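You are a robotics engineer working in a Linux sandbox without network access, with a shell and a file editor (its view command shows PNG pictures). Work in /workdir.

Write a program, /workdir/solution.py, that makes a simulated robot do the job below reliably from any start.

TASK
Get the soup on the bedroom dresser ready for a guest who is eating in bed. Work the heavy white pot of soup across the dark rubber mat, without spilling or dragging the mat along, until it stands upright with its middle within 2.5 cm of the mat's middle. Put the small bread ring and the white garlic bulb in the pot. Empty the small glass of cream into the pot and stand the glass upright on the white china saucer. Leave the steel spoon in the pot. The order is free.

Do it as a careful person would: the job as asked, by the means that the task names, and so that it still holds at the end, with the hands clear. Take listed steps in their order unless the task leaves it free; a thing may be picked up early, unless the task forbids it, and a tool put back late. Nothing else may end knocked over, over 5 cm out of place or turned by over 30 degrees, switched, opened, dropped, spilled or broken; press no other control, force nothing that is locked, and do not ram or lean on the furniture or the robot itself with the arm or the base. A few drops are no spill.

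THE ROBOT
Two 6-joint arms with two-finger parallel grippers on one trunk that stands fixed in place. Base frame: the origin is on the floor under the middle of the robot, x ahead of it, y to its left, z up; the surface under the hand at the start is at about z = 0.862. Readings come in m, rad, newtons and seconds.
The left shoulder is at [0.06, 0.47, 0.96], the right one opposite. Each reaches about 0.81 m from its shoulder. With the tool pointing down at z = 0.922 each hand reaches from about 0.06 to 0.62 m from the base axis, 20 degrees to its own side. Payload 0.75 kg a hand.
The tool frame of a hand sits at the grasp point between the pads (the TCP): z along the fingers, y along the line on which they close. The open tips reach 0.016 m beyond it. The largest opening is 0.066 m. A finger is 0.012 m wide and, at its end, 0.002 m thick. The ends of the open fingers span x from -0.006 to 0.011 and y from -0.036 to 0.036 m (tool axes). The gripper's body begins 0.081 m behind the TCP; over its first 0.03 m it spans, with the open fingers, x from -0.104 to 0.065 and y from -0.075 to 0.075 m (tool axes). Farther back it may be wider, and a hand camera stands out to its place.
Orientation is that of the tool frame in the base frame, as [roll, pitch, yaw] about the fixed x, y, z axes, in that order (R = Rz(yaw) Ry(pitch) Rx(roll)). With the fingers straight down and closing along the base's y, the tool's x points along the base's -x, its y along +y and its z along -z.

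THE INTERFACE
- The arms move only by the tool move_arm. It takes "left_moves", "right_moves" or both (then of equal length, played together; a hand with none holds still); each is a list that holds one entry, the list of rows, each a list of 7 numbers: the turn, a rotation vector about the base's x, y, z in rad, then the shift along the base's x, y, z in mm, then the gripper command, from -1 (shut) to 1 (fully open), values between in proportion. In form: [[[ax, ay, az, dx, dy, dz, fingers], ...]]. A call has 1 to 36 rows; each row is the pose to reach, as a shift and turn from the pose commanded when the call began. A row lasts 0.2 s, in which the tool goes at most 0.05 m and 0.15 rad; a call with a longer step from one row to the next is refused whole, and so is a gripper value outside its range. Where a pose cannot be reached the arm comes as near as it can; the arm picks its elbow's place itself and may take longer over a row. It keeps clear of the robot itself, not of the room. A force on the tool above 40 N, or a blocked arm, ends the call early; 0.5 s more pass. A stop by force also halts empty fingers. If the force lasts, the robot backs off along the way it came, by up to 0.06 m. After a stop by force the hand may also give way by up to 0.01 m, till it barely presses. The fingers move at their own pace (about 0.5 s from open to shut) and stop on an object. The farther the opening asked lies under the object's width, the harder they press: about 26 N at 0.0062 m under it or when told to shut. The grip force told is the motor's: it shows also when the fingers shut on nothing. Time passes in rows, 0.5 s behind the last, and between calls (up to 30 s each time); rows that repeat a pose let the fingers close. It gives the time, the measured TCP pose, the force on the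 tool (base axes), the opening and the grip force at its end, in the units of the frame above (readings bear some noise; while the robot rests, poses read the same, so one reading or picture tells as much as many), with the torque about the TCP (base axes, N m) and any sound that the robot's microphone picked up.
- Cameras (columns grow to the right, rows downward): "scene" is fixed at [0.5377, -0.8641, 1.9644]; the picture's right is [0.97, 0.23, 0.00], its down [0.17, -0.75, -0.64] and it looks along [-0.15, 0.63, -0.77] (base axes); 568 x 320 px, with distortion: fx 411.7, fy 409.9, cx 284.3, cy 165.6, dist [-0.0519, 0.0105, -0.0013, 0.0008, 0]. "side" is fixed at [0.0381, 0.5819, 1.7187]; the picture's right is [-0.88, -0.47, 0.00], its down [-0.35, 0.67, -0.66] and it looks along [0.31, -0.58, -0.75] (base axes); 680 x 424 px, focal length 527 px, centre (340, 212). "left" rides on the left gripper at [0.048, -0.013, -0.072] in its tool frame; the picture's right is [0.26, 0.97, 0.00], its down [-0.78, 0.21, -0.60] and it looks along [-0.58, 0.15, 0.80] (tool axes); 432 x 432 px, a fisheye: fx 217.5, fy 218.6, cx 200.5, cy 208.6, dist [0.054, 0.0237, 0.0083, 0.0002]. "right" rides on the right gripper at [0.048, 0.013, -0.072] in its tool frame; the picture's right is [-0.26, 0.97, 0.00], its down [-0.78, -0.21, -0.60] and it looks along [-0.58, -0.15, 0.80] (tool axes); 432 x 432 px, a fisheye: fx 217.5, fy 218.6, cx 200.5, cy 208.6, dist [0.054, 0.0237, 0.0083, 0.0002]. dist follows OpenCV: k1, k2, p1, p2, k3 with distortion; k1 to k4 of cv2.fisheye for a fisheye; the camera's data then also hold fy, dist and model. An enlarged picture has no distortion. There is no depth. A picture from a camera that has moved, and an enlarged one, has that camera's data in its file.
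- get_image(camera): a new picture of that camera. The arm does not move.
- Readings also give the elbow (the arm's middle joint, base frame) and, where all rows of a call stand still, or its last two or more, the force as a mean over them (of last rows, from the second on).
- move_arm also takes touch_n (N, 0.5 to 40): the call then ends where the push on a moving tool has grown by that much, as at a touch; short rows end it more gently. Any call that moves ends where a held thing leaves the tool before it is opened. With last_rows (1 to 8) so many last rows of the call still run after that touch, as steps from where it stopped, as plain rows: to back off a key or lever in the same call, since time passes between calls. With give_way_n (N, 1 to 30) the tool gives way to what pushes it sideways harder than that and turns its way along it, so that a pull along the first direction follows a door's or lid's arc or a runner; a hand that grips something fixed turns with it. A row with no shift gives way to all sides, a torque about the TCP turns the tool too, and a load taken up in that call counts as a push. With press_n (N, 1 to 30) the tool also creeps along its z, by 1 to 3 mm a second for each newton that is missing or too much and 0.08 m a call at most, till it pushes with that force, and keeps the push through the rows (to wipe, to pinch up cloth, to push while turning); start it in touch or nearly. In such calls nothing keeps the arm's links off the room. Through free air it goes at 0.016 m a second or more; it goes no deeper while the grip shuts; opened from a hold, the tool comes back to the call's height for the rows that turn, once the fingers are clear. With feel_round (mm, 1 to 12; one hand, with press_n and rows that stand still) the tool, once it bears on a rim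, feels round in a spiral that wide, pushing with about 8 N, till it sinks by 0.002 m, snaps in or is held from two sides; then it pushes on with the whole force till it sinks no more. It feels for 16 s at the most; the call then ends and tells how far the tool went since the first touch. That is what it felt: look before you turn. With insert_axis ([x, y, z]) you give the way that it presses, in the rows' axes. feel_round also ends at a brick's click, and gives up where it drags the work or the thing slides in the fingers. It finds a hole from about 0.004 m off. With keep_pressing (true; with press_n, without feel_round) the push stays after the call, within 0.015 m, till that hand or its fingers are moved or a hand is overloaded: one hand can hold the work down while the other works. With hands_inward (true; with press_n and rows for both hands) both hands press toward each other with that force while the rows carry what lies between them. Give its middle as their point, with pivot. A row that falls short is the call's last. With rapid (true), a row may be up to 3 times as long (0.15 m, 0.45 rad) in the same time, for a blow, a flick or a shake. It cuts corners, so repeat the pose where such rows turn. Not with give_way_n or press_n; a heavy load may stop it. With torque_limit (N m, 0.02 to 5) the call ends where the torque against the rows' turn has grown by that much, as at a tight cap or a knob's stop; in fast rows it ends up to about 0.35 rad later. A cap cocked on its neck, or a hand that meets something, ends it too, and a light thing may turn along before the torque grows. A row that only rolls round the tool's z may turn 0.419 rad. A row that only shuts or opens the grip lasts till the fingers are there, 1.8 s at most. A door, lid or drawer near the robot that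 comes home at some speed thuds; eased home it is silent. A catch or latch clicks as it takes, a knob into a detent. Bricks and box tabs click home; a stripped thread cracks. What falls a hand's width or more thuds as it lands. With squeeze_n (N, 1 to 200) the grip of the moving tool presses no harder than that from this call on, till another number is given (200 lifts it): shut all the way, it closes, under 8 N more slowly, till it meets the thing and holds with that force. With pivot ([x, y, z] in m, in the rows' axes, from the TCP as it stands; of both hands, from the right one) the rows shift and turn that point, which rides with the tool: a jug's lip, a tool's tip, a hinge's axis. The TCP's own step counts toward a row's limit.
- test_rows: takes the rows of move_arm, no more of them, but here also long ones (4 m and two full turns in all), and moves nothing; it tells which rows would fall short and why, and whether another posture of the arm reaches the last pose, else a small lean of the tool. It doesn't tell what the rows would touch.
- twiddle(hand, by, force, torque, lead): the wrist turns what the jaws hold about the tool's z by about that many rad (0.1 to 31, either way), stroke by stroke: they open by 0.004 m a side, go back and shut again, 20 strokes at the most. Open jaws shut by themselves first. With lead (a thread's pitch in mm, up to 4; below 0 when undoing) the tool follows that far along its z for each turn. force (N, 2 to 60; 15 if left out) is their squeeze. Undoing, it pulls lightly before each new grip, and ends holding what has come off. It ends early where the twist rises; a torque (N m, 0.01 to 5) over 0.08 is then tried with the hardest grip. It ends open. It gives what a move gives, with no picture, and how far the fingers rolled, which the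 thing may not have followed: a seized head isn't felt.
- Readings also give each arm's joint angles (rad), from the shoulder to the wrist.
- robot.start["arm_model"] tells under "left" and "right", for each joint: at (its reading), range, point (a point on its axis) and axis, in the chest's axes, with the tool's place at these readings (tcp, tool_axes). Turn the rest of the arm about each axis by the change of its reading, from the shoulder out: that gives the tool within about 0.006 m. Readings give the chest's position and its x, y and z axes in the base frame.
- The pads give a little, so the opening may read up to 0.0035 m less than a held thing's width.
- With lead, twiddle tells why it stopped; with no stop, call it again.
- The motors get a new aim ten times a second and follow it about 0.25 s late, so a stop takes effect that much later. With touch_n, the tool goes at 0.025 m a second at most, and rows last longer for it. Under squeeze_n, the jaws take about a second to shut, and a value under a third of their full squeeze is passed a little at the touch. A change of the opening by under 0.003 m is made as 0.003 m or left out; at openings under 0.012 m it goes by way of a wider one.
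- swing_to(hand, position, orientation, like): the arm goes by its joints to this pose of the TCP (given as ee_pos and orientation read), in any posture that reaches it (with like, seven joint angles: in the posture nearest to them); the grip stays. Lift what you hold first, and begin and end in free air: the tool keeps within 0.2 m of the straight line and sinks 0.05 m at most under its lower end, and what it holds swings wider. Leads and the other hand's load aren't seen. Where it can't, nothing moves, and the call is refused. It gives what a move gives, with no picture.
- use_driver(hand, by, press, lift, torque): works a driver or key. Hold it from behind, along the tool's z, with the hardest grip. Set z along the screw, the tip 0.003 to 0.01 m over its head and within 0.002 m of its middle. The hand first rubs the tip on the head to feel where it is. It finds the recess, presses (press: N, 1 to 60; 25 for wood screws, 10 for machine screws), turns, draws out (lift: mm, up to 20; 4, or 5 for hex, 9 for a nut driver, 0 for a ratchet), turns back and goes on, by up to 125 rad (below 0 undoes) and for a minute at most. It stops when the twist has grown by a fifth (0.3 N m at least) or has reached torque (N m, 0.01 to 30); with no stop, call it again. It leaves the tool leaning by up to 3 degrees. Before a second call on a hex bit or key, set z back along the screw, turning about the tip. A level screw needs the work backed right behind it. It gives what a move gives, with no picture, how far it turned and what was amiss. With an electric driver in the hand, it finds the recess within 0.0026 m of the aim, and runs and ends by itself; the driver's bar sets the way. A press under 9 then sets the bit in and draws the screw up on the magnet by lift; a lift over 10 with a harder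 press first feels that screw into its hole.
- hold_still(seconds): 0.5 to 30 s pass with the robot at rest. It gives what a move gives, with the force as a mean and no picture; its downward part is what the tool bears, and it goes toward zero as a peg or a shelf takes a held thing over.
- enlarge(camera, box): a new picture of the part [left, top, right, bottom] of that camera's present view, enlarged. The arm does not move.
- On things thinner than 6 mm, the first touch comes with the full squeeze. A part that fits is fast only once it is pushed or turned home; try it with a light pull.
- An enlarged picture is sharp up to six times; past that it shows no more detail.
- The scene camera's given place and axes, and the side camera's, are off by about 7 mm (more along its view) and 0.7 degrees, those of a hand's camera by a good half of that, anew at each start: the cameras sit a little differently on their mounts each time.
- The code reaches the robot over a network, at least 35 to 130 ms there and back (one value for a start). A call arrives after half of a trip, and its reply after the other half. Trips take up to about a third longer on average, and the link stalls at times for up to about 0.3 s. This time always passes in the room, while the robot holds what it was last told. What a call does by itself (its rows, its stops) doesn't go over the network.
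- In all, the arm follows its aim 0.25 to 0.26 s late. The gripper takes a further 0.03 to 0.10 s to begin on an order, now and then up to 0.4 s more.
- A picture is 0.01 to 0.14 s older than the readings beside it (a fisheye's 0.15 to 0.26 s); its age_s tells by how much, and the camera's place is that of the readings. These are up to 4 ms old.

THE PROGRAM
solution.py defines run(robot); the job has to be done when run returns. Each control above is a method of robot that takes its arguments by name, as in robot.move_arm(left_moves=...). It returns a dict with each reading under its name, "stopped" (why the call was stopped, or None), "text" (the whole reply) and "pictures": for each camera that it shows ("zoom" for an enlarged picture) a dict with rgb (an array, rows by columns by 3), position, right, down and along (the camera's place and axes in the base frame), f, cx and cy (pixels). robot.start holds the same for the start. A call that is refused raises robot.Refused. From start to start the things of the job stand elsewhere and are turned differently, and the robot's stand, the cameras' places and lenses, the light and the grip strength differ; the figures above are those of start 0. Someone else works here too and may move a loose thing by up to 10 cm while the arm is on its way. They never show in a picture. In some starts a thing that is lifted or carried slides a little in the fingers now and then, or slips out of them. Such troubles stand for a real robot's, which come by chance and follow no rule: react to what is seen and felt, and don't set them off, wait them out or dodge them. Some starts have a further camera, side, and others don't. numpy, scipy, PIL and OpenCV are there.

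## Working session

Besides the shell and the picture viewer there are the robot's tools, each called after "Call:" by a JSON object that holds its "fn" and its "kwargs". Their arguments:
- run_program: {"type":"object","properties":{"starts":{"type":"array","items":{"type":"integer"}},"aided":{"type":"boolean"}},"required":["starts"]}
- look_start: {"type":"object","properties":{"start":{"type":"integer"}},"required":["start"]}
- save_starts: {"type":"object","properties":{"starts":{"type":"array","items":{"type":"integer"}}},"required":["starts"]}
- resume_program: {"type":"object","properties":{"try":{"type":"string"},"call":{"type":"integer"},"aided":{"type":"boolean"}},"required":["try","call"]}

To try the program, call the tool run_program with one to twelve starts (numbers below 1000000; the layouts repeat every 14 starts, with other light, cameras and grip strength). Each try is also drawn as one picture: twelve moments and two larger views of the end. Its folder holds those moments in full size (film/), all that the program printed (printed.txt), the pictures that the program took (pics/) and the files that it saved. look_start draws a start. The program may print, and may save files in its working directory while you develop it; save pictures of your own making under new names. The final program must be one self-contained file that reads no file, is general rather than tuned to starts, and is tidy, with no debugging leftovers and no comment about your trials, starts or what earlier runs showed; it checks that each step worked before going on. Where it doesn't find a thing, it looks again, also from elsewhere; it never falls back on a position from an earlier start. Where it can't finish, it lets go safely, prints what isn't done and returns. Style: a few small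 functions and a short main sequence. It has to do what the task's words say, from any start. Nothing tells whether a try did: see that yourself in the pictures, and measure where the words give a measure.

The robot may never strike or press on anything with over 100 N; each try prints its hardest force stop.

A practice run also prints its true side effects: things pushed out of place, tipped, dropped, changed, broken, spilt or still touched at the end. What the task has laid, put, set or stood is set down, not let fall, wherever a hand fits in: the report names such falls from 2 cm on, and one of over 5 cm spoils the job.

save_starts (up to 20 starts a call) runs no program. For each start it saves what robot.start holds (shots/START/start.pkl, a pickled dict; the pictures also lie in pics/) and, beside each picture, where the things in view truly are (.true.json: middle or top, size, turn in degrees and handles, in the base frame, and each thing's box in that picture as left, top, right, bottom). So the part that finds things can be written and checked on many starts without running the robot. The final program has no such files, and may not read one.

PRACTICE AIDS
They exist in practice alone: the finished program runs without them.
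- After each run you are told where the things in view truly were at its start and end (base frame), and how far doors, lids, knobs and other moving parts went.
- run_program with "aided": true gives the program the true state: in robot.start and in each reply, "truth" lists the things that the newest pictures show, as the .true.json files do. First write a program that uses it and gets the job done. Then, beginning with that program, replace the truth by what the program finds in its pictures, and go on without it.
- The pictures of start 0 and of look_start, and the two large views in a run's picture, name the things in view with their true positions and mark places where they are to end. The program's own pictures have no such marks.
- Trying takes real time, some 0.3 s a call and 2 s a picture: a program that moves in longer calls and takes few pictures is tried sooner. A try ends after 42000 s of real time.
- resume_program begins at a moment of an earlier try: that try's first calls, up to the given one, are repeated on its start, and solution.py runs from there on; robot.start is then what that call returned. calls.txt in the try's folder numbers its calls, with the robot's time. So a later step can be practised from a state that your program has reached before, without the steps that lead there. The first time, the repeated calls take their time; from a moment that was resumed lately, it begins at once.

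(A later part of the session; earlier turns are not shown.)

```bash
cd /workdir; cat > show.py <<'E'
import json,pickle,sys,glob
import numpy as np
def truth(s):
    d={}
    for f in glob.glob(f'shots/{s}/pics/*.true.json'):
        for t in json.load(open(f))['things']: d[t['name']]=t
    return d
if __name__=='__main__':
  for s in map(int,sys.argv[1:]):
    st=pickle.load(open(f'shots/{s}/start.pkl','rb'))
    print('==',s,list(st['pictures']),'L',st['left_ee_pos'],'R',st['right_ee_pos'],'chest',st['chest position'],'scene',st['pictures']['scene']['position'], 'side', st['pictures'].get('side',{}).get('position'))
    for n,t in truth(s).items():
        print('   ',n,t.get('centre',t.get('top')),t.get('size'),t.get('yaw'),t.get('tilt'),t.get('foot_top_z'))
E
python3 show.py 0 1 2 3 4 5 6 7 8 9 10 11 12 13 14 15
```

```text
== 0 ['scene', 'right', 'left', 'side'] L [0.3007, 0.4703, 1.197] R [0.2513, -0.146, 1.1989] chest [0.0001, 0.0, 0.9602] scene [ 0.5377 -0.8641  1.9644] side [0.0381 0.5819 1.7187]
    small enamel pot [0.42, 0.03, 0.908] [0.225, 0.146, 0.085] 0.0 0 [0.866, 0.951]
    bar mat [0.42, -0.05, 0.864] [0.33, 0.22, 0.004] -90.0 0 [0.862, 0.866]
    hard bread ring [0.375, -0.279, 0.867] [0.045, 0.039, 0.011] -116.0 0 [0.862, 0.873]
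    small pot [0.42, 0.03, 0.87] [0.105, 0.105] 0.0 None None
    garlic [0.427, -0.381, 0.882] [0.048, 0.048, 0.042] 21.0 10 [0.856, 0.909]
    small glass [0.337, 0.261, 0.89] [0.046, 0.046, 0.055] 117.0 0 [0.862, 0.917]
    saucer [0.51, 0.2, 0.866] [0.087, 0.087] -90.0 None None
    soup spoon [0.591, -0.068, 0.866] [0.034, 0.191, 0.007] -90.0 0 [0.862, 0.869]
    humidifier dial [0.375, 0.42, 0.906] None None None None
    air humidifier [0.494, 0.4, 1.009] [0.184, 0.22, 0.293] -90.0 0 [0.862, 1.155]
    lid [0.6, 0.55, 1.055] [0.036, 0.036, 0.016] -90.0 0 [1.047, 1.063]
    bottle of soft water [0.6, 0.55, 0.961] [0.068, 0.068, 0.198] -90.0 0 [0.862, 1.06]
    radio volume knob [0.599, -0.299, 1.445] None None None None
== 1 ['scene', 'right', 'left', 'side'] L [0.2998, 0.4706, 1.157] R [0.3001, -0.4702, 1.157] chest [-0.0, 0.0001, 0.9602] scene [ 0.4295 -0.7746  1.5832] side [ 0.4808 -1.3982  1.9966]
    small enamel pot [0.42, 0.03, 0.908] [0.225, 0.146, 0.085] 0.0 0 [0.866, 0.951]
    bar mat [0.42, -0.05, 0.864] [0.33, 0.22, 0.004] -90.0 0 [0.862, 0.866]
    hard bread ring [0.294, -0.285, 0.867] [0.045, 0.039, 0.011] -76.0 0 [0.862, 0.873]
    garlic [0.39, -0.379, 0.882] [0.048, 0.048, 0.042] 88.0 10 [0.856, 0.909]
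    small glass [0.375, 0.161, 0.89] [0.046, 0.046, 0.055] 97.0 0 [0.862, 0.917]
    saucer [0.497, 0.2, 0.866] [0.087, 0.087] 9.0 None None
    soup spoon [0.591, -0.067, 0.866] [0.034, 0.191, 0.007] -90.0 0 [0.862, 0.869]
    humidifier dial [0.375, 0.42, 0.906] None None None None
    air humidifier [0.494, 0.4, 1.009] [0.184, 0.22, 0.293] -90.0 0 [0.862, 1.155]
    lid [0.6, 0.55, 1.055] [0.036, 0.036, 0.016] -90.0 0 [1.047, 1.063]
    desk fan vanes [0.531, -0.71, 1.082] None None None None
    phone charging pad [0.528, -0.5, 0.867] [0.104, 0.104, 0.011] -90.0 0 [0.862, 0.873]
    bottle of soft water [0.6, 0.55, 0.961] [0.068, 0.068, 0.198] -90.0 0 [0.862, 1.06]
    desk fan speed dial [0.515, -0.71, 0.909] None None None None
    battery charger [0.525, -0.3, 0.877] [0.08, 0.105, 0.031] -90.0 0 [0.862, 0.893]
    desk fan [0.582, -0.71, 1.026] [0.218, 0.203, 0.329] -90.0 0 [0.862, 1.191]
== 2 ['scene', 'right', 'left', 'side'] L [0.3005, 0.4703, 1.1922] R [0.3026, -0.1849, 1.1986] chest [0.0001, 0.0001, 0.96] scene [0.0439 0.5704 1.7687] side [ 0.4875 -1.0057  1.9057]
    small enamel pot [0.42, -0.02, 0.908] [0.225, 0.146, 0.085] 0.0 0 [0.866, 0.951]
    bar mat [0.42, -0.1, 0.864] [0.33, 0.22, 0.004] -90.0 0 [0.862, 0.866]
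    hard bread ring [0.294, -0.448, 0.867] [0.045, 0.039, 0.011] -118.0 0 [0.862, 0.873]
    small pot [0.42, -0.02, 0.87] [0.105, 0.105] 0.0 None None
    garlic [0.419, -0.305, 0.882] [0.048, 0.048, 0.042] 83.0 10 [0.856, 0.909]
    small glass [0.323, 0.166, 0.89] [0.046, 0.046, 0.055] 141.0 0 [0.862, 0.917]
    saucer [0.468, 0.145, 0.866] [0.087, 0.087] 82.0 None None
    soup spoon [0.591, -0.118, 0.866] [0.034, 0.191, 0.007] -90.0 0 [0.862, 0.869]
    humidifier dial [0.375, 0.37, 0.906] None None None None
    lid [0.6, 0.5, 1.055] [0.036, 0.036, 0.016] -90.0 0 [1.047, 1.063]
    air humidifier [0.494, 0.35, 1.009] [0.184, 0.22, 0.293] -90.0 0 [0.862, 1.155]
    bottle of soft water [0.6, 0.5, 0.961] [0.068, 0.068, 0.198] -90.0 0 [0.862, 1.06]
    radio volume knob [0.599, -0.349, 1.445] None None None None
    battery charger [0.525, -0.35, 0.877] [0.08, 0.105, 0.031] -90.0 0 [0.862, 0.893]
    radio tuning knob [0.598, -0.389, 1.445] None None None None
    home preserves book [0.628, 0.422, 1.496] [0.037, 0.149, 0.192] -90.0 0 [1.4, 1.592]
== 3 ['scene', 'right', 'left', 'side'] L [0.2998, 0.4702, 1.1576] R [0.3002, -0.4701, 1.1573] chest [-0.0001, -0.0001, 0.9601] scene [-0.126   0.5807  1.5887] side [-0.978  -1.1671  2.3146]
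    small enamel pot [0.42, 0.03, 0.908] [0.225, 0.146, 0.085] 0.0 0 [0.866, 0.951]
    bar mat [0.42, -0.05, 0.864] [0.33, 0.22, 0.004] -90.0 0 [0.862, 0.866]
    hard bread ring [0.316, -0.332, 0.867] [0.045, 0.039, 0.011] -124.0 0 [0.862, 0.873]
    small pot [0.42, 0.03, 0.87] [0.105, 0.105] 0.0 None None
    garlic [0.42, -0.29, 0.882] [0.048, 0.048, 0.042] 112.0 10 [0.856, 0.909]
    small glass [0.314, 0.153, 0.89] [0.046, 0.046, 0.055] 12.0 0 [0.862, 0.917]
    saucer [0.508, 0.194, 0.866] [0.087, 0.087] 95.0 None None
    soup spoon [0.591, -0.067, 0.866] [0.034, 0.191, 0.007] -90.0 0 [0.862, 0.869]
    humidifier dial [0.375, 0.42, 0.906] None None None None
    air humidifier [0.494, 0.4, 1.009] [0.184, 0.22, 0.293] -90.0 0 [0.862, 1.155]
    lid [0.6, 0.55, 1.055] [0.036, 0.036, 0.016] -90.0 0 [1.047, 1.063]
    desk fan vanes [0.531, -0.71, 1.082] None None None None
    phone charging pad [0.528, -0.5, 0.867] [0.104, 0.104, 0.011] -90.0 0 [0.862, 0.873]
    bottle of soft water [0.6, 0.55, 0.961] [0.068, 0.068, 0.198] -90.0 0 [0.862, 1.06]
    battery charger [0.525, -0.3, 0.877] [0.08, 0.105, 0.031] -90.0 0 [0.862, 0.893]
    desk fan speed dial [0.515, -0.71, 0.909] None None None None
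== 4 ['scene', 'right', 'left', 'side'] L [0.2999, 0.4694, 1.1575] R [0.2998, -0.4709, 1.1572] chest [-0.0001, 0.0001, 0.96] scene [ 0.2939 -0.9884  1.8803] side [-0.0509  0.5631  1.6594]
    small enamel pot [0.42, 0.03, 0.908] [0.225, 0.146, 0.085] 0.0 0 [0.866, 0.951]
    bar mat [0.42, -0.05, 0.864] [0.33, 0.22, 0.004] -90.0 0 [0.862, 0.866]
    hard bread ring [0.367, -0.314, 0.867] [0.045, 0.039, 0.011] 31.0 0 [0.862, 0.873]
    small pot [0.42, 0.03, 0.87] [0.105, 0.105] 0.0 None None
    garlic [0.437, -0.278, 0.882] [0.048, 0.048, 0.042] -90.0 10 [0.856, 0.909]
    small glass [0.379, 0.204, 0.89] [0.046, 0.046, 0.055] -139.0 0 [0.862, 0.917]
    saucer [0.638, 0.18, 0.866] [0.087, 0.087] -92.0 None None
    soup spoon [0.591, -0.067, 0.866] [0.034, 0.191, 0.007] -90.0 0 [0.862, 0.869]
    humidifier dial [0.375, 0.42, 0.906] None None None None
    air humidifier [0.494, 0.4, 1.009] [0.184, 0.22, 0.293] -90.0 0 [0.862, 1.155]
    lid [0.6, 0.55, 1.055] [0.036, 0.036, 0.016] -90.0 0 [1.047, 1.063]
    desk fan vanes [0.531, -0.71, 1.082] None None None None
    phone charging pad [0.528, -0.5, 0.867] [0.104, 0.104, 0.011] -90.0 0 [0.862, 0.873]
    bottle of soft water [0.6, 0.55, 0.961] [0.068, 0.068, 0.198] -90.0 0 [0.862, 1.06]
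    battery charger [0.525, -0.3, 0.877] [0.08, 0.105, 0.031] -90.0 0 [0.862, 0.893]
    desk fan speed dial [0.515, -0.71, 0.909] None None None None
== 5 ['scene', 'right', 'left', 'side'] L [0.3004, 0.4702, 1.1967] R [0.2983, -0.192, 1.1988] chest [-0.0, 0.0001, 0.9601] scene [0.2426 0.6436 1.7408] side [ 0.5363 -0.7641  1.5578]
    small enamel pot [0.42, -0.02, 0.908] [0.225, 0.146, 0.085] 0.0 0 [0.866, 0.951]
    bar mat [0.42, -0.1, 0.864] [0.33, 0.22, 0.004] -90.0 0 [0.862, 0.866]
    hard bread ring [0.435, -0.364, 0.867] [0.045, 0.039, 0.011] -1.0 0 [0.862, 0.873]
    small pot [0.42, -0.02, 0.87] [0.105, 0.105] 0.0 None None
    garlic [0.361, -0.414, 0.882] [0.048, 0.048, 0.042] -105.0 10 [0.856, 0.909]
    small glass [0.309, 0.149, 0.89] [0.046, 0.046, 0.055] -27.0 0 [0.862, 0.917]
    saucer [0.51, 0.15, 0.866] [0.087, 0.087] -90.0 None None
    soup spoon [0.591, -0.118, 0.866] [0.034, 0.191, 0.007] -90.0 0 [0.862, 0.869]
    humidifier dial [0.375, 0.37, 0.906] None None None None
    lid [0.6, 0.5, 1.055] [0.036, 0.036, 0.016] -90.0 0 [1.047, 1.063]
    air humidifier [0.494, 0.35, 1.009] [0.184, 0.22, 0.293] -90.0 0 [0.862, 1.155]
    bottle of soft water [0.6, 0.5, 0.961] [0.068, 0.068, 0.198] -90.0 0 [0.862, 1.06]
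    radio volume knob [0.599, -0.349, 1.445] None None None None
    battery charger [0.525, -0.35, 0.877] [0.08, 0.105, 0.031] -90.0 0 [0.862, 0.893]
    battery charger left spring contact [0.566, -0.331, 0.888] None None None None
    radio tuning knob [0.598, -0.389, 1.445] None None None None
== 6 ['scene', 'right', 'left', 'side'] L [0.3001, 0.47, 1.158] R [0.3, -0.4701, 1.157] chest [-0.0, -0.0001, 0.9601] scene [-0.0842  0.5879  1.6241] side [ 0.5681 -0.7486  1.5766]
    small enamel pot [0.42, 0.03, 0.908] [0.225, 0.146, 0.085] 0.0 0 [0.866, 0.951]
    bar mat [0.42, -0.05, 0.864] [0.33, 0.22, 0.004] -90.0 0 [0.862, 0.866]
    hard bread ring [0.299, -0.326, 0.867] [0.045, 0.039, 0.011] 118.0 0 [0.862, 0.873]
    small pot [0.42, 0.03, 0.87] [0.105, 0.105] 0.0 None None
    garlic [0.41, -0.39, 0.882] [0.048, 0.048, 0.042] -126.0 10 [0.856, 0.909]
    small glass [0.306, 0.276, 0.89] [0.046, 0.046, 0.055] 130.0 0 [0.862, 0.917]
    saucer [0.566, 0.187, 0.866] [0.087, 0.087] 179.0 None None
    soup spoon [0.591, -0.067, 0.866] [0.034, 0.191, 0.007] -90.0 0 [0.862, 0.869]
    humidifier dial [0.375, 0.42, 0.906] None None None None
    air humidifier [0.494, 0.4, 1.009] [0.184, 0.22, 0.293] -90.0 0 [0.862, 1.155]
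    lid [0.6, 0.55, 1.055] [0.036, 0.036, 0.016] -90.0 0 [1.047, 1.063]
    desk fan vanes [0.531, -0.71, 1.082] None None None None
    phone charging pad [0.528, -0.5, 0.867] [0.104, 0.104, 0.011] -90.0 0 [0.862, 0.873]
    bottle of soft water [0.6, 0.55, 0.961] [0.068, 0.068, 0.198] -90.0 0 [0.862, 1.06]
    battery charger [0.525, -0.3, 0.877] [0.08, 0.105, 0.031] -90.0 0 [0.862, 0.893]
    desk fan speed dial [0.515, -0.71, 0.909] None None None None
== 7 ['scene', 'right', 'left', 'side'] L [0.3005, 0.4705, 1.1942] R [0.3016, -0.1861, 1.1991] chest [-0.0, -0.0, 0.9599] scene [ 0.2038 -0.686   1.5901] side [ 0.0623 -1.2849  2.0186]
    small enamel pot [0.42, -0.02, 0.908] [0.225, 0.146, 0.085] 0.0 0 [0.866, 0.951]
    bar mat [0.42, -0.1, 0.864] [0.33, 0.22, 0.004] -90.0 0 [0.862, 0.866]
    hard bread ring [0.311, -0.324, 0.867] [0.045, 0.039, 0.011] 123.0 0 [0.862, 0.873]
    small pot [0.42, -0.02, 0.87] [0.105, 0.105] 0.0 None None
    garlic [0.426, -0.359, 0.882] [0.048, 0.048, 0.042] 5.0 10 [0.856, 0.909]
    small glass [0.323, 0.168, 0.89] [0.046, 0.046, 0.055] 120.0 0 [0.862, 0.917]
    saucer [0.51, 0.15, 0.866] [0.087, 0.087] -90.0 None None
    soup spoon [0.591, -0.118, 0.866] [0.034, 0.191, 0.007] -90.0 0 [0.862, 0.869]
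    humidifier dial [0.375, 0.37, 0.906] None None None None
    lid [0.6, 0.5, 1.055] [0.036, 0.036, 0.016] -90.0 0 [1.047, 1.063]
    air humidifier [0.494, 0.35, 1.009] [0.184, 0.22, 0.293] -90.0 0 [0.862, 1.155]
    bottle of soft water [0.6, 0.5, 0.961] [0.068, 0.068, 0.198] -90.0 0 [0.862, 1.06]
    radio volume knob [0.599, -0.349, 1.445] None None None None
    battery charger [0.525, -0.35, 0.877] [0.08, 0.105, 0.031] -90.0 0 [0.862, 0.893]
    battery charger left spring contact [0.566, -0.331, 0.888] None None None None
    radio tuning knob [0.598, -0.389, 1.445] None None None None
== 8 ['scene', 'right', 'left', 'side'] L [0.3006, 0.4696, 1.197] R [0.2562, -0.1362, 1.1983] chest [-0.0001, -0.0, 0.9599] scene [0.2397 0.5694 1.7981] side [ 0.3564 -0.5786  1.7978]
    small enamel pot [0.42, -0.02, 0.908] [0.225, 0.146, 0.085] 0.0 0 [0.866, 0.951]
    bar mat [0.42, -0.1, 0.864] [0.33, 0.22, 0.004] -90.0 0 [0.862, 0.866]
    hard bread ring [0.37, -0.339, 0.867] [0.045, 0.039, 0.011] 24.0 0 [0.862, 0.873]
    small pot [0.42, -0.02, 0.87] [0.105, 0.105] 0.0 None None
    garlic [0.409, -0.418, 0.882] [0.048, 0.048, 0.042] 39.0 10 [0.856, 0.909]
    small glass [0.391, 0.146, 0.89] [0.046, 0.046, 0.055] -146.0 0 [0.862, 0.917]
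    saucer [0.648, 0.147, 0.866] [0.087, 0.087] -104.0 None None
    soup spoon [0.591, -0.118, 0.866] [0.034, 0.191, 0.007] -90.0 0 [0.862, 0.869]
    humidifier dial [0.375, 0.37, 0.906] None None None None
    lid [0.6, 0.5, 1.055] [0.036, 0.036, 0.016] -90.0 0 [1.047, 1.063]
    air humidifier [0.494, 0.35, 1.009] [0.184, 0.22, 0.293] -90.0 0 [0.862, 1.155]
    bottle of soft water [0.6, 0.5, 0.961] [0.068, 0.068, 0.198] -90.0 0 [0.862, 1.06]
    home preserves book [0.628, 0.422, 1.496] [0.037, 0.149, 0.192] -90.0 0 [1.4, 1.592]
    winter garden book [0.627, 0.489, 1.502] [0.035, 0.144, 0.205] -90.0 0 [1.4, 1.605]
== 9 ['scene', 'right', 'left', 'side'] L [0.3008, 0.4697, 1.1922] R [0.2523, -0.1431, 1.1984] chest [-0.0001, 0.0001, 0.9601] scene [ 0.4127 -0.8438  2.0534] side [0.3316 0.6595 1.7917]
    small enamel pot [0.42, 0.03, 0.908] [0.225, 0.146, 0.085] 0.0 0 [0.866, 0.951]
    bar mat [0.42, -0.05, 0.864] [0.33, 0.22, 0.004] -90.0 0 [0.862, 0.866]
    hard bread ring [0.295, -0.398, 0.867] [0.045, 0.039, 0.011] 98.0 0 [0.862, 0.873]
    small pot [0.42, 0.03, 0.87] [0.105, 0.105] 0.0 None None
    garlic [0.426, -0.309, 0.882] [0.048, 0.048, 0.042] -172.0 10 [0.856, 0.909]
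    small glass [0.394, 0.255, 0.89] [0.046, 0.046, 0.055] 103.0 0 [0.862, 0.917]
    saucer [0.565, 0.203, 0.866] [0.087, 0.087] -168.0 None None
    soup spoon [0.591, -0.067, 0.866] [0.034, 0.191, 0.007] -90.0 0 [0.862, 0.869]
    humidifier dial [0.375, 0.42, 0.906] None None None None
    air humidifier [0.494, 0.4, 1.009] [0.184, 0.22, 0.293] -90.0 0 [0.862, 1.155]
    lid [0.6, 0.55, 1.055] [0.036, 0.036, 0.016] -90.0 0 [1.047, 1.063]
    bottle of soft water [0.6, 0.55, 0.961] [0.068, 0.068, 0.198] -90.0 0 [0.862, 1.06]
    home preserves book [0.628, 0.472, 1.496] [0.037, 0.149, 0.192] -90.0 0 [1.4, 1.592]
    short stories book [0.616, 0.407, 1.502] [0.024, 0.128, 0.204] -90.0 0 [1.4, 1.604]
    city walks book [0.623, 0.436, 1.501] [0.024, 0.139, 0.203] -90.0 0 [1.4, 1.603]
    battery charger [0.525, -0.3, 0.877] [0.08, 0.105, 0.031] -90.0 0 [0.862, 0.893]
== 10 ['scene', 'right', 'left', 'side'] L [0.3, 0.4706, 1.1572] R [0.2999, -0.47, 1.1574] chest [0.0002, 0.0, 0.96] scene [-0.1253 -0.4234  1.7236] side [-0.53   -0.7685  2.2525]
    small enamel pot [0.42, 0.03, 0.908] [0.225, 0.146, 0.085] 0.0 0 [0.866, 0.951]
    bar mat [0.42, -0.05, 0.864] [0.33, 0.22, 0.004] -90.0 0 [0.862, 0.866]
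    hard bread ring [0.31, -0.275, 0.867] [0.045, 0.039, 0.011] 87.0 0 [0.862, 0.873]
    small pot [0.42, 0.03, 0.87] [0.105, 0.105] 0.0 None None
    garlic [0.368, -0.403, 0.882] [0.048, 0.048, 0.042] -133.0 10 [0.856, 0.909]
    small glass [0.358, 0.214, 0.89] [0.046, 0.046, 0.055] -33.0 0 [0.862, 0.917]
    saucer [0.587, 0.202, 0.866] [0.087, 0.087] 179.0 None None
    soup spoon [0.591, -0.067, 0.866] [0.034, 0.191, 0.007] -90.0 0 [0.862, 0.869]
    humidifier dial [0.375, 0.42, 0.906] None None None None
    air humidifier [0.494, 0.4, 1.009] [0.184, 0.22, 0.293] -90.0 0 [0.862, 1.155]
    lid [0.6, 0.55, 1.055] [0.036, 0.036, 0.016] -90.0 0 [1.047, 1.063]
    desk fan vanes [0.531, -0.71, 1.082] None None None None
    phone charging pad [0.528, -0.5, 0.867] [0.104, 0.104, 0.011] -90.0 0 [0.862, 0.873]
    bottle of soft water [0.6, 0.55, 0.961] [0.068, 0.068, 0.198] -90.0 0 [0.862, 1.06]
    battery charger [0.525, -0.3, 0.877] [0.08, 0.105, 0.031] -90.0 0 [0.862, 0.893]
    battery charger right spring contact [0.566, -0.319, 0.888] None None None None
== 11 ['scene', 'right', 'left', 'side'] L [0.3, 0.4701, 1.1572] R [0.2999, -0.47, 1.1573] chest [-0.0001, -0.0001, 0.96] scene [0.0942 0.5427 1.7632] side [ 0.4735 -0.6825  1.6962]
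    small enamel pot [0.42, 0.03, 0.908] [0.225, 0.146, 0.085] 0.0 0 [0.866, 0.951]
    bar mat [0.42, -0.05, 0.864] [0.33, 0.22, 0.004] -90.0 0 [0.862, 0.866]
    hard bread ring [0.406, -0.312, 0.867] [0.045, 0.039, 0.011] -25.0 0 [0.862, 0.873]
    small pot [0.42, 0.03, 0.87] [0.105, 0.105] 0.0 None None
    garlic [0.402, -0.408, 0.882] [0.048, 0.048, 0.042] 171.0 10 [0.856, 0.909]
    small glass [0.354, 0.254, 0.89] [0.046, 0.046, 0.055] 137.0 0 [0.862, 0.917]
    saucer [0.546, 0.191, 0.866] [0.087, 0.087] 87.0 None None
    soup spoon [0.591, -0.067, 0.866] [0.034, 0.191, 0.007] -90.0 0 [0.862, 0.869]
    humidifier dial [0.375, 0.42, 0.906] None None None None
    air humidifier [0.494, 0.4, 1.009] [0.184, 0.22, 0.293] -90.0 0 [0.862, 1.155]
    lid [0.6, 0.55, 1.055] [0.036, 0.036, 0.016] -90.0 0 [1.047, 1.063]
    desk fan vanes [0.531, -0.71, 1.082] None None None None
    phone charging pad [0.528, -0.5, 0.867] [0.104, 0.104, 0.011] -90.0 0 [0.862, 0.873]
    bottle of soft water [0.6, 0.55, 0.961] [0.068, 0.068, 0.198] -90.0 0 [0.862, 1.06]
    battery charger [0.525, -0.3, 0.877] [0.08, 0.105, 0.031] -90.0 0 [0.862, 0.893]
    battery charger right spring contact [0.566, -0.319, 0.888] None None None None
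== 12 ['scene', 'right', 'left', 'side'] L [0.3002, 0.4699, 1.1572] R [0.3001, -0.4698, 1.158] chest [-0.0001, -0.0001, 0.9598] scene [-0.1264  0.6085  1.5555] side [ 0.2033 -1.8554  2.1973]
    small enamel pot [0.42, 0.03, 0.908] [0.225, 0.146, 0.085] 0.0 0 [0.866, 0.951]
    bar mat [0.42, -0.05, 0.864] [0.33, 0.22, 0.004] -90.0 0 [0.862, 0.866]
    hard bread ring [0.319, -0.244, 0.867] [0.045, 0.039, 0.011] -33.0 0 [0.862, 0.873]
    small pot [0.42, 0.03, 0.87] [0.105, 0.105] 0.0 None None
    garlic [0.42, -0.247, 0.882] [0.048, 0.048, 0.042] -156.0 10 [0.856, 0.909]
    small glass [0.319, 0.179, 0.89] [0.046, 0.046, 0.055] 42.0 0 [0.862, 0.917]
    saucer [0.558, 0.205, 0.866] [0.087, 0.087] -10.0 None None
    soup spoon [0.591, -0.067, 0.866] [0.034, 0.191, 0.007] -90.0 0 [0.862, 0.869]
    humidifier dial [0.375, 0.42, 0.906] None None None None
    air humidifier [0.494, 0.4, 1.009] [0.184, 0.22, 0.293] -90.0 0 [0.862, 1.155]
    lid [0.6, 0.55, 1.055] [0.036, 0.036, 0.016] -90.0 0 [1.047, 1.063]
    desk fan vanes [0.531, -0.71, 1.082] None None None None
    phone charging pad [0.528, -0.5, 0.867] [0.104, 0.104, 0.011] -90.0 0 [0.862, 0.873]
    bottle of soft water [0.6, 0.55, 0.961] [0.068, 0.068, 0.198] -90.0 0 [0.862, 1.06]
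    battery charger [0.525, -0.3, 0.877] [0.08, 0.105, 0.031] -90.0 0 [0.862, 0.893]
    desk fan speed dial [0.515, -0.71, 0.909] None None None None
== 13 ['scene', 'right', 'left', 'side'] L [0.3007, 0.4707, 1.1967] R [0.2576, -0.1349, 1.1984] chest [-0.0001, 0.0, 0.9598] scene [0.3951 0.6756 1.7164] side [ 0.3792 -0.5978  1.7159]
    small enamel pot [0.42, 0.03, 0.908] [0.225, 0.146, 0.085] 0.0 0 [0.866, 0.951]
    bar mat [0.42, -0.05, 0.864] [0.33, 0.22, 0.004] -90.0 0 [0.862, 0.866]
    hard bread ring [0.36, -0.271, 0.867] [0.045, 0.039, 0.011] -157.0 0 [0.862, 0.873]
    small pot [0.42, 0.03, 0.87] [0.105, 0.105] 0.0 None None
    garlic [0.404, -0.356, 0.882] [0.048, 0.048, 0.042] 152.0 10 [0.856, 0.909]
    small glass [0.338, 0.162, 0.89] [0.046, 0.046, 0.055] -65.0 0 [0.862, 0.917]
    saucer [0.478, 0.2, 0.866] [0.087, 0.087] -1.0 None None
    soup spoon [0.591, -0.068, 0.866] [0.034, 0.191, 0.007] -90.0 0 [0.862, 0.869]
    humidifier dial [0.375, 0.42, 0.906] None None None None
    air humidifier [0.494, 0.4, 1.009] [0.184, 0.22, 0.293] -90.0 0 [0.862, 1.155]
    lid [0.6, 0.55, 1.055] [0.036, 0.036, 0.016] -90.0 0 [1.047, 1.063]
    bottle of soft water [0.6, 0.55, 0.961] [0.068, 0.068, 0.198] -90.0 0 [0.862, 1.06]
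    home preserves book [0.628, 0.472, 1.496] [0.037, 0.149, 0.192] -90.0 0 [1.4, 1.592]
    short stories book [0.616, 0.407, 1.502] [0.024, 0.128, 0.204] -90.0 0 [1.4, 1.604]
    city walks book [0.623, 0.436, 1.501] [0.024, 0.139, 0.203] -90.0 0 [1.4, 1.603]
== 14 ['scene', 'right', 'left', 'side'] L [0.3006, 0.4699, 1.1579] R [0.3, -0.4704, 1.1573] chest [0.0002, -0.0, 0.96] scene [ 0.5211 -1.2351  2.1975] side [-0.4339 -1.0193  2.1198]
    small enamel pot [0.42, 0.03, 0.908] [0.225, 0.146, 0.085] 0.0 0 [0.866, 0.951]
    bar mat [0.42, -0.05, 0.864] [0.33, 0.22, 0.004] -90.0 0 [0.862, 0.866]
    hard bread ring [0.375, -0.279, 0.867] [0.045, 0.039, 0.011] -116.0 0 [0.862, 0.873]
    small pot [0.42, 0.03, 0.87] [0.105, 0.105] 0.0 None None
    garlic [0.427, -0.381, 0.882] [0.048, 0.048, 0.042] 21.0 10 [0.856, 0.909]
    small glass [0.337, 0.261, 0.89] [0.046, 0.046, 0.055] 117.0 0 [0.862, 0.917]
    saucer [0.51, 0.2, 0.866] [0.087, 0.087] -90.0 None None
    soup spoon [0.591, -0.067, 0.866] [0.034, 0.191, 0.007] -90.0 0 [0.862, 0.869]
    humidifier dial [0.375, 0.42, 0.906] None None None None
    air humidifier [0.494, 0.4, 1.009] [0.184, 0.22, 0.293] -90.0 0 [0.862, 1.155]
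    lid [0.6, 0.55, 1.055] [0.036, 0.036, 0.016] -90.0 0 [1.047, 1.063]
    desk fan vanes [0.531, -0.71, 1.082] None None None None
    phone charging pad [0.528, -0.5, 0.867] [0.104, 0.104, 0.011] -90.0 0 [0.862, 0.873]
    bottle of soft water [0.6, 0.55, 0.961] [0.068, 0.068, 0.198] -90.0 0 [0.862, 1.06]
    battery charger [0.525, -0.3, 0.877] [0.08, 0.105, 0.031] -90.0 0 [0.862, 0.893]
    desk fan speed dial [0.515, -0.71, 0.909] None None None None
== 15 ['scene', 'right', 'left', 'side'] L [0.3006, 0.4706, 1.1935] R [0.2595, -0.1295, 1.1977] chest [-0.0001, -0.0, 0.96] scene [0.1655 0.5854 1.7713] side [ 0.3277 -0.7809  2.0388]
    small enamel pot [0.42, 0.03, 0.908] [0.225, 0.146, 0.085] 0.0 0 [0.866, 0.951]
    bar mat [0.42, -0.05, 0.864] [0.33, 0.22, 0.004] -90.0 0 [0.862, 0.866]
    hard bread ring [0.294, -0.285, 0.867] [0.045, 0.039, 0.011] -76.0 0 [0.862, 0.873]
    small pot [0.42, 0.03, 0.87] [0.105, 0.105] 0.0 None None
    garlic [0.39, -0.379, 0.882] [0.048, 0.048, 0.042] 88.0 10 [0.856, 0.909]
    small glass [0.375, 0.161, 0.89] [0.046, 0.046, 0.055] 97.0 0 [0.862, 0.917]
    saucer [0.497, 0.2, 0.866] [0.087, 0.087] 9.0 None None
    soup spoon [0.591, -0.068, 0.866] [0.034, 0.191, 0.007] -90.0 0 [0.862, 0.869]
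    humidifier dial [0.375, 0.42, 0.906] None None None None
    air humidifier [0.494, 0.4, 1.009] [0.184, 0.22, 0.293] -90.0 0 [0.862, 1.155]
    lid [0.6, 0.55, 1.055] [0.036, 0.036, 0.016] -90.0 0 [1.047, 1.063]
    bottle of soft water [0.6, 0.55, 0.961] [0.068, 0.068, 0.198] -90.0 0 [0.862, 1.06]
```

```bash
cd /workdir; mkdir -p view; cat > mont.py <<'E'
import pickle,sys,numpy as np,cv2
def mont(ims,cols):
    h=max(i.shape[0] for i in ims);w=max(i.shape[1] for i in ims)
    rows=(len(ims)+cols-1)//cols
    M=np.zeros((rows*h,cols*w,3),np.uint8)
    for k,i in enumerate(ims): M[k//cols*h:k//cols*h+i.shape[0],k%cols*w:k%cols*w+i.shape[1]]=i
    return M
if __name__=='__main__':
    cam=sys.argv[1]; out=sys.argv[2]; cols=int(sys.argv[3])
    ims=[]
    for s in sys.argv[4:]:
        st=pickle.load(open(f'shots/{s}/start.pkl','rb'))
        if cam not in st['pictures']: continue
        im=st['pictures'][cam]['rgb'][:,:,::-1].copy()
        cv2.putText(im,s,(5,20),0,0.7,(0,255,255),2); ims.append(im)
    cv2.imwrite(out,mont(ims,cols))
E
python3 mont.py scene view/a.png 3 0 1 2 3 4 5 6 7 8 9 10 11 12 13 14; python3 mont.py side view/b.png 3 0 1 2 3 4 5 6 7 8 9 10 11
```

```text
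(no output)
```

View /workdir/view/a.png

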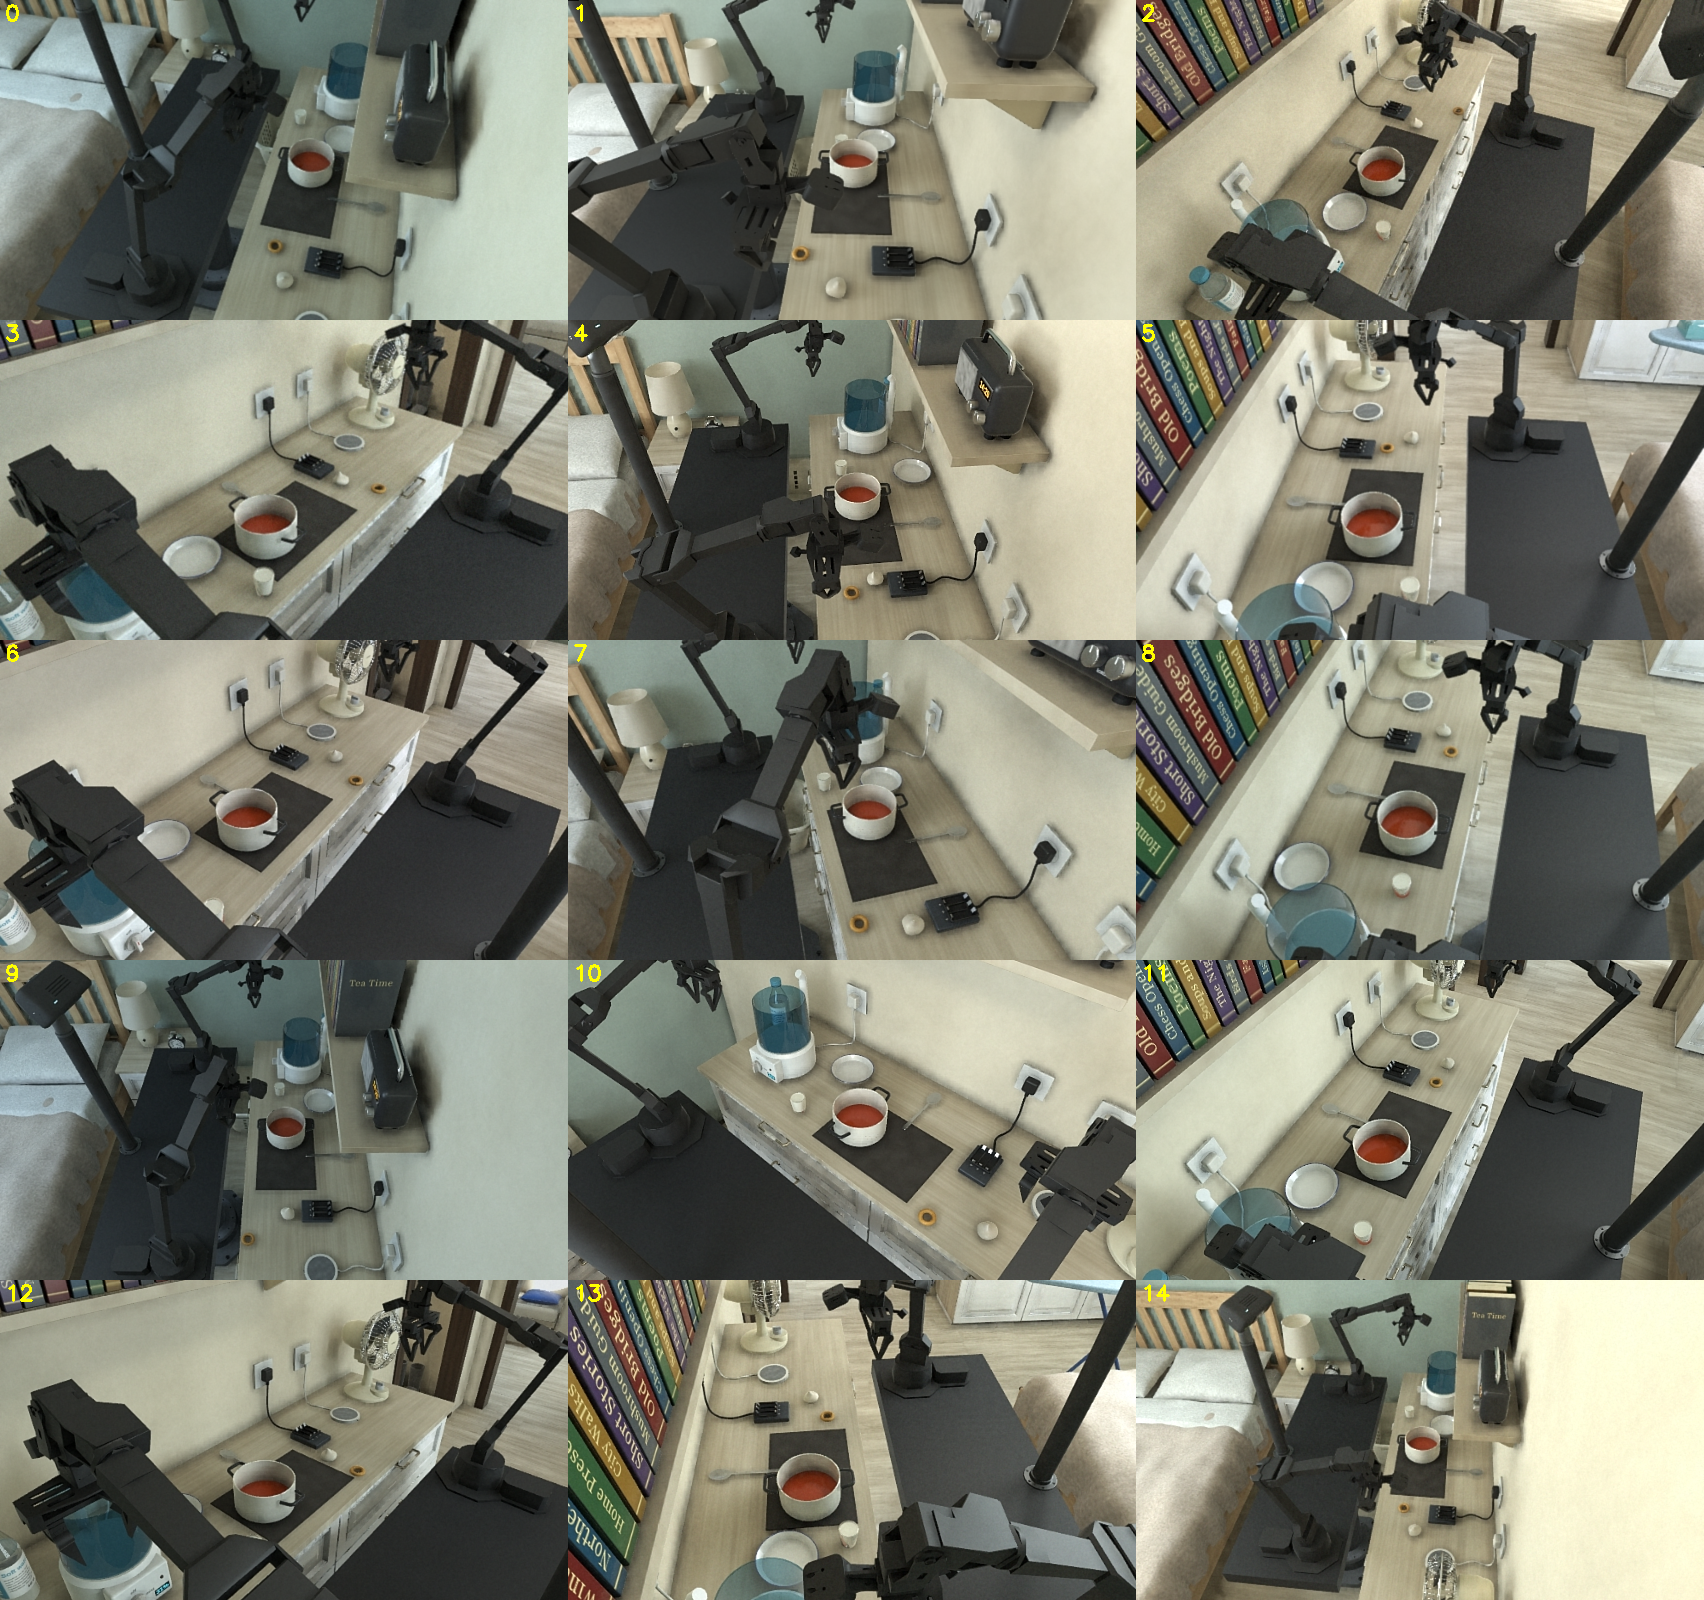

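View /workdir/view/b.png

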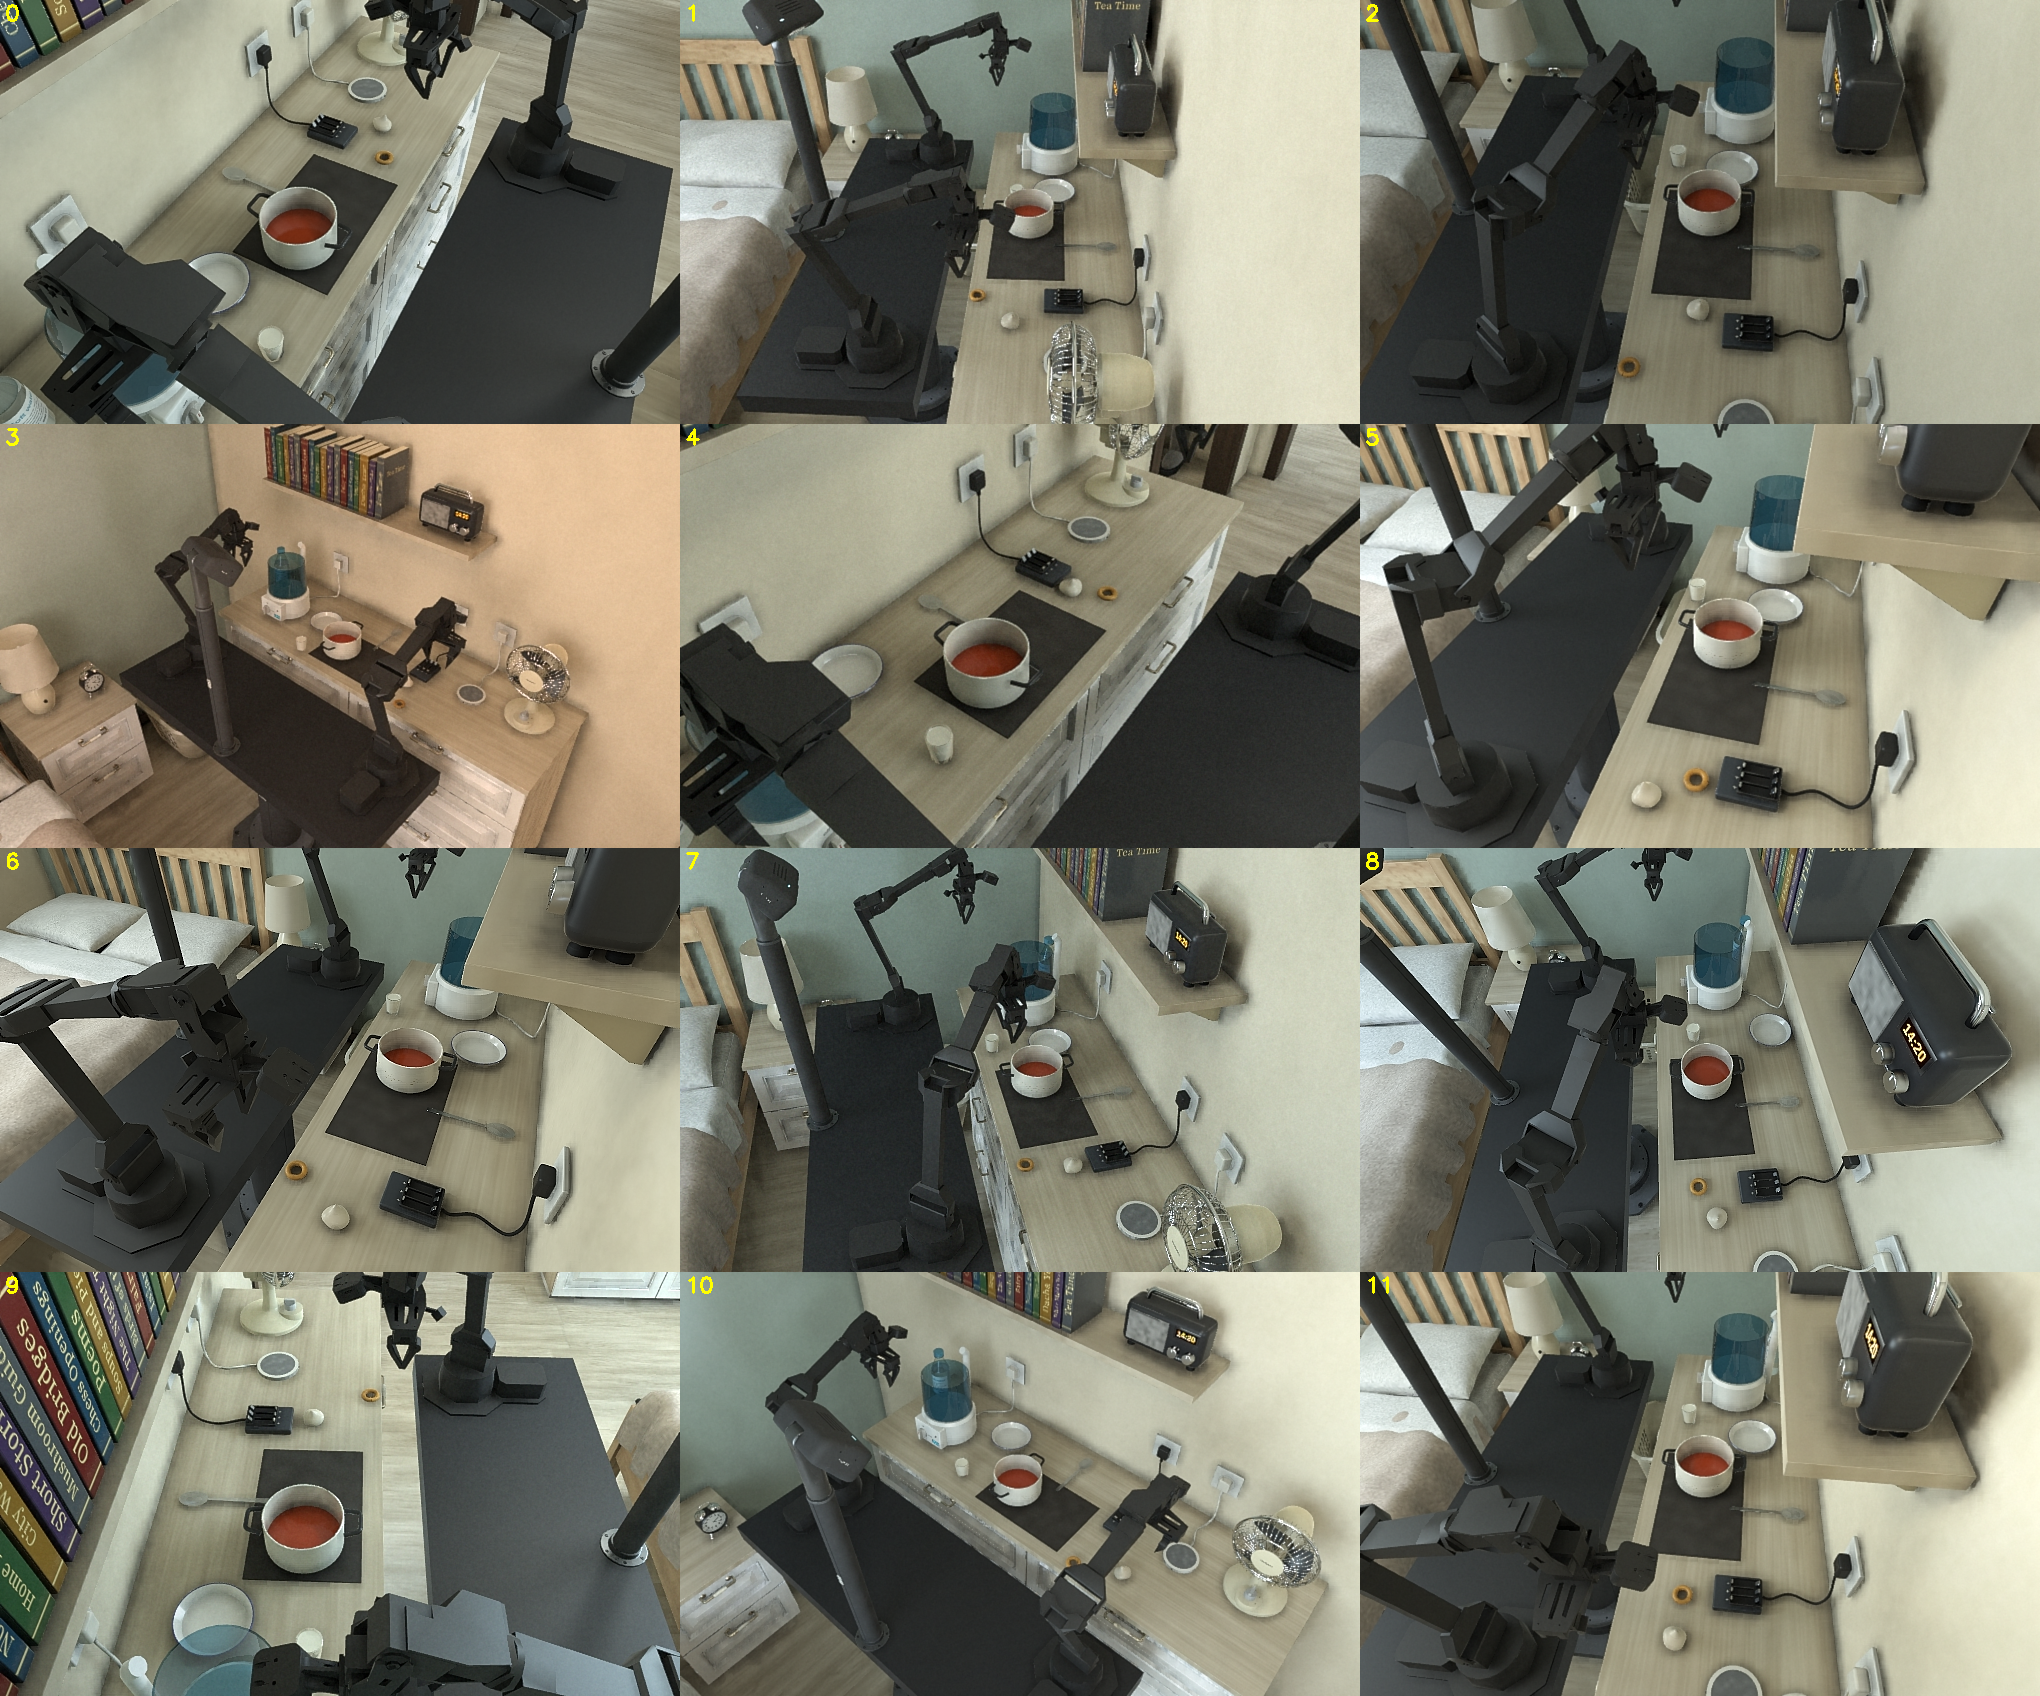

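```bash
cd /workdir; cat > solution.py <<'E'
import pickle, time
import numpy as np, cv2
from scipy.spatial.transform import Rotation as Rot

def project(pic, pts):
    pts=np.atleast_2d(pts).astype(float)
    R=np.array([pic['right'],pic['down'],pic['along']])
    c=(pts-pic['position'])@R.T
    x,y=c[:,0]/c[:,2],c[:,1]/c[:,2]
    return np.c_[x*pic['f']+pic['cx'],y*pic.get('fy',pic['f'])+pic['cy']]

def run(robot):
    log=[]
    st=robot.start
    T={t['name']:t for t in st['truth']}
    print(list(T))
    print([a for a in dir(robot) if not a.startswith('_')])
    last=[st]
    def rec(tag,r):
        log.append((tag,r)); print('---',tag,list(r.get('pictures',{})),[k for k in r if k not in st]); print(r['text'][:1500])
        if 'left_ee_pos' in r: last[0]=r
        return r
    def go(h,p,R=None,g=1,**kw):
        r=last[0]
        d=np.array(p)-r[h+'_ee_pos']
        rv=np.zeros(3) if R is None else (R*Rot.from_euler('xyz',r[h+'_orientation']).inv()).as_rotvec()
        n=int(max(np.linalg.norm(d)/0.03,np.linalg.norm(rv)/0.12))+1
        rows=[[*(rv*k/n),*(d*1000*k/n),g] for k in range(1,n+1)]
        return rec('go %s %s'%(h,p),robot.move_arm(**{h+'_moves':[rows]},**kw))
    for n in ['small enamel pot','soup spoon','small glass','garlic','hard bread ring','saucer']:
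        p=T[n].get('centre',T[n].get('top'))
        for cam in ['side']:
            u,v=project(st['pictures'][cam],p)[0]
            w=60 if n in('small enamel pot',) else 45
            rec('zoom '+n,robot.enlarge(camera=cam,box=[int(u-w),int(v-w*.7),int(u+w),int(v+w*.7)]))
    D=Rot.from_euler('xyz',[np.pi,0,np.pi])
    g=np.array(T['hard bread ring']['centre'])
    go('right',[g[0],g[1],1.05],D)
    rec('img',robot.get_image(camera='right'))
    go('right',[g[0],g[1],0.96],D)
    rec('img',robot.get_image(camera='right'))
    go('right',[g[0],g[1],0.91],D)
    rec('img',robot.get_image(camera='right'))
    go('right',[g[0],g[1],0.86],D,touch_n=4)
    rec('img',robot.get_image(camera='right'))
    u,v=project(st['pictures']['side'],g)[0]
    rec('zoom',robot.enlarge(camera='side',box=[int(u-45),int(v-45),int(u+45),int(v+20)]))
    rec('test',robot.test_rows(right_moves=[[[0,0,0,0,0,100,1],[0,0,0,500,0,100,1]]]))
    go('right',[g[0],g[1],1.05],D)
    pickle.dump(log,open('log.pkl','wb'))
E
```

```text
(no output)
```

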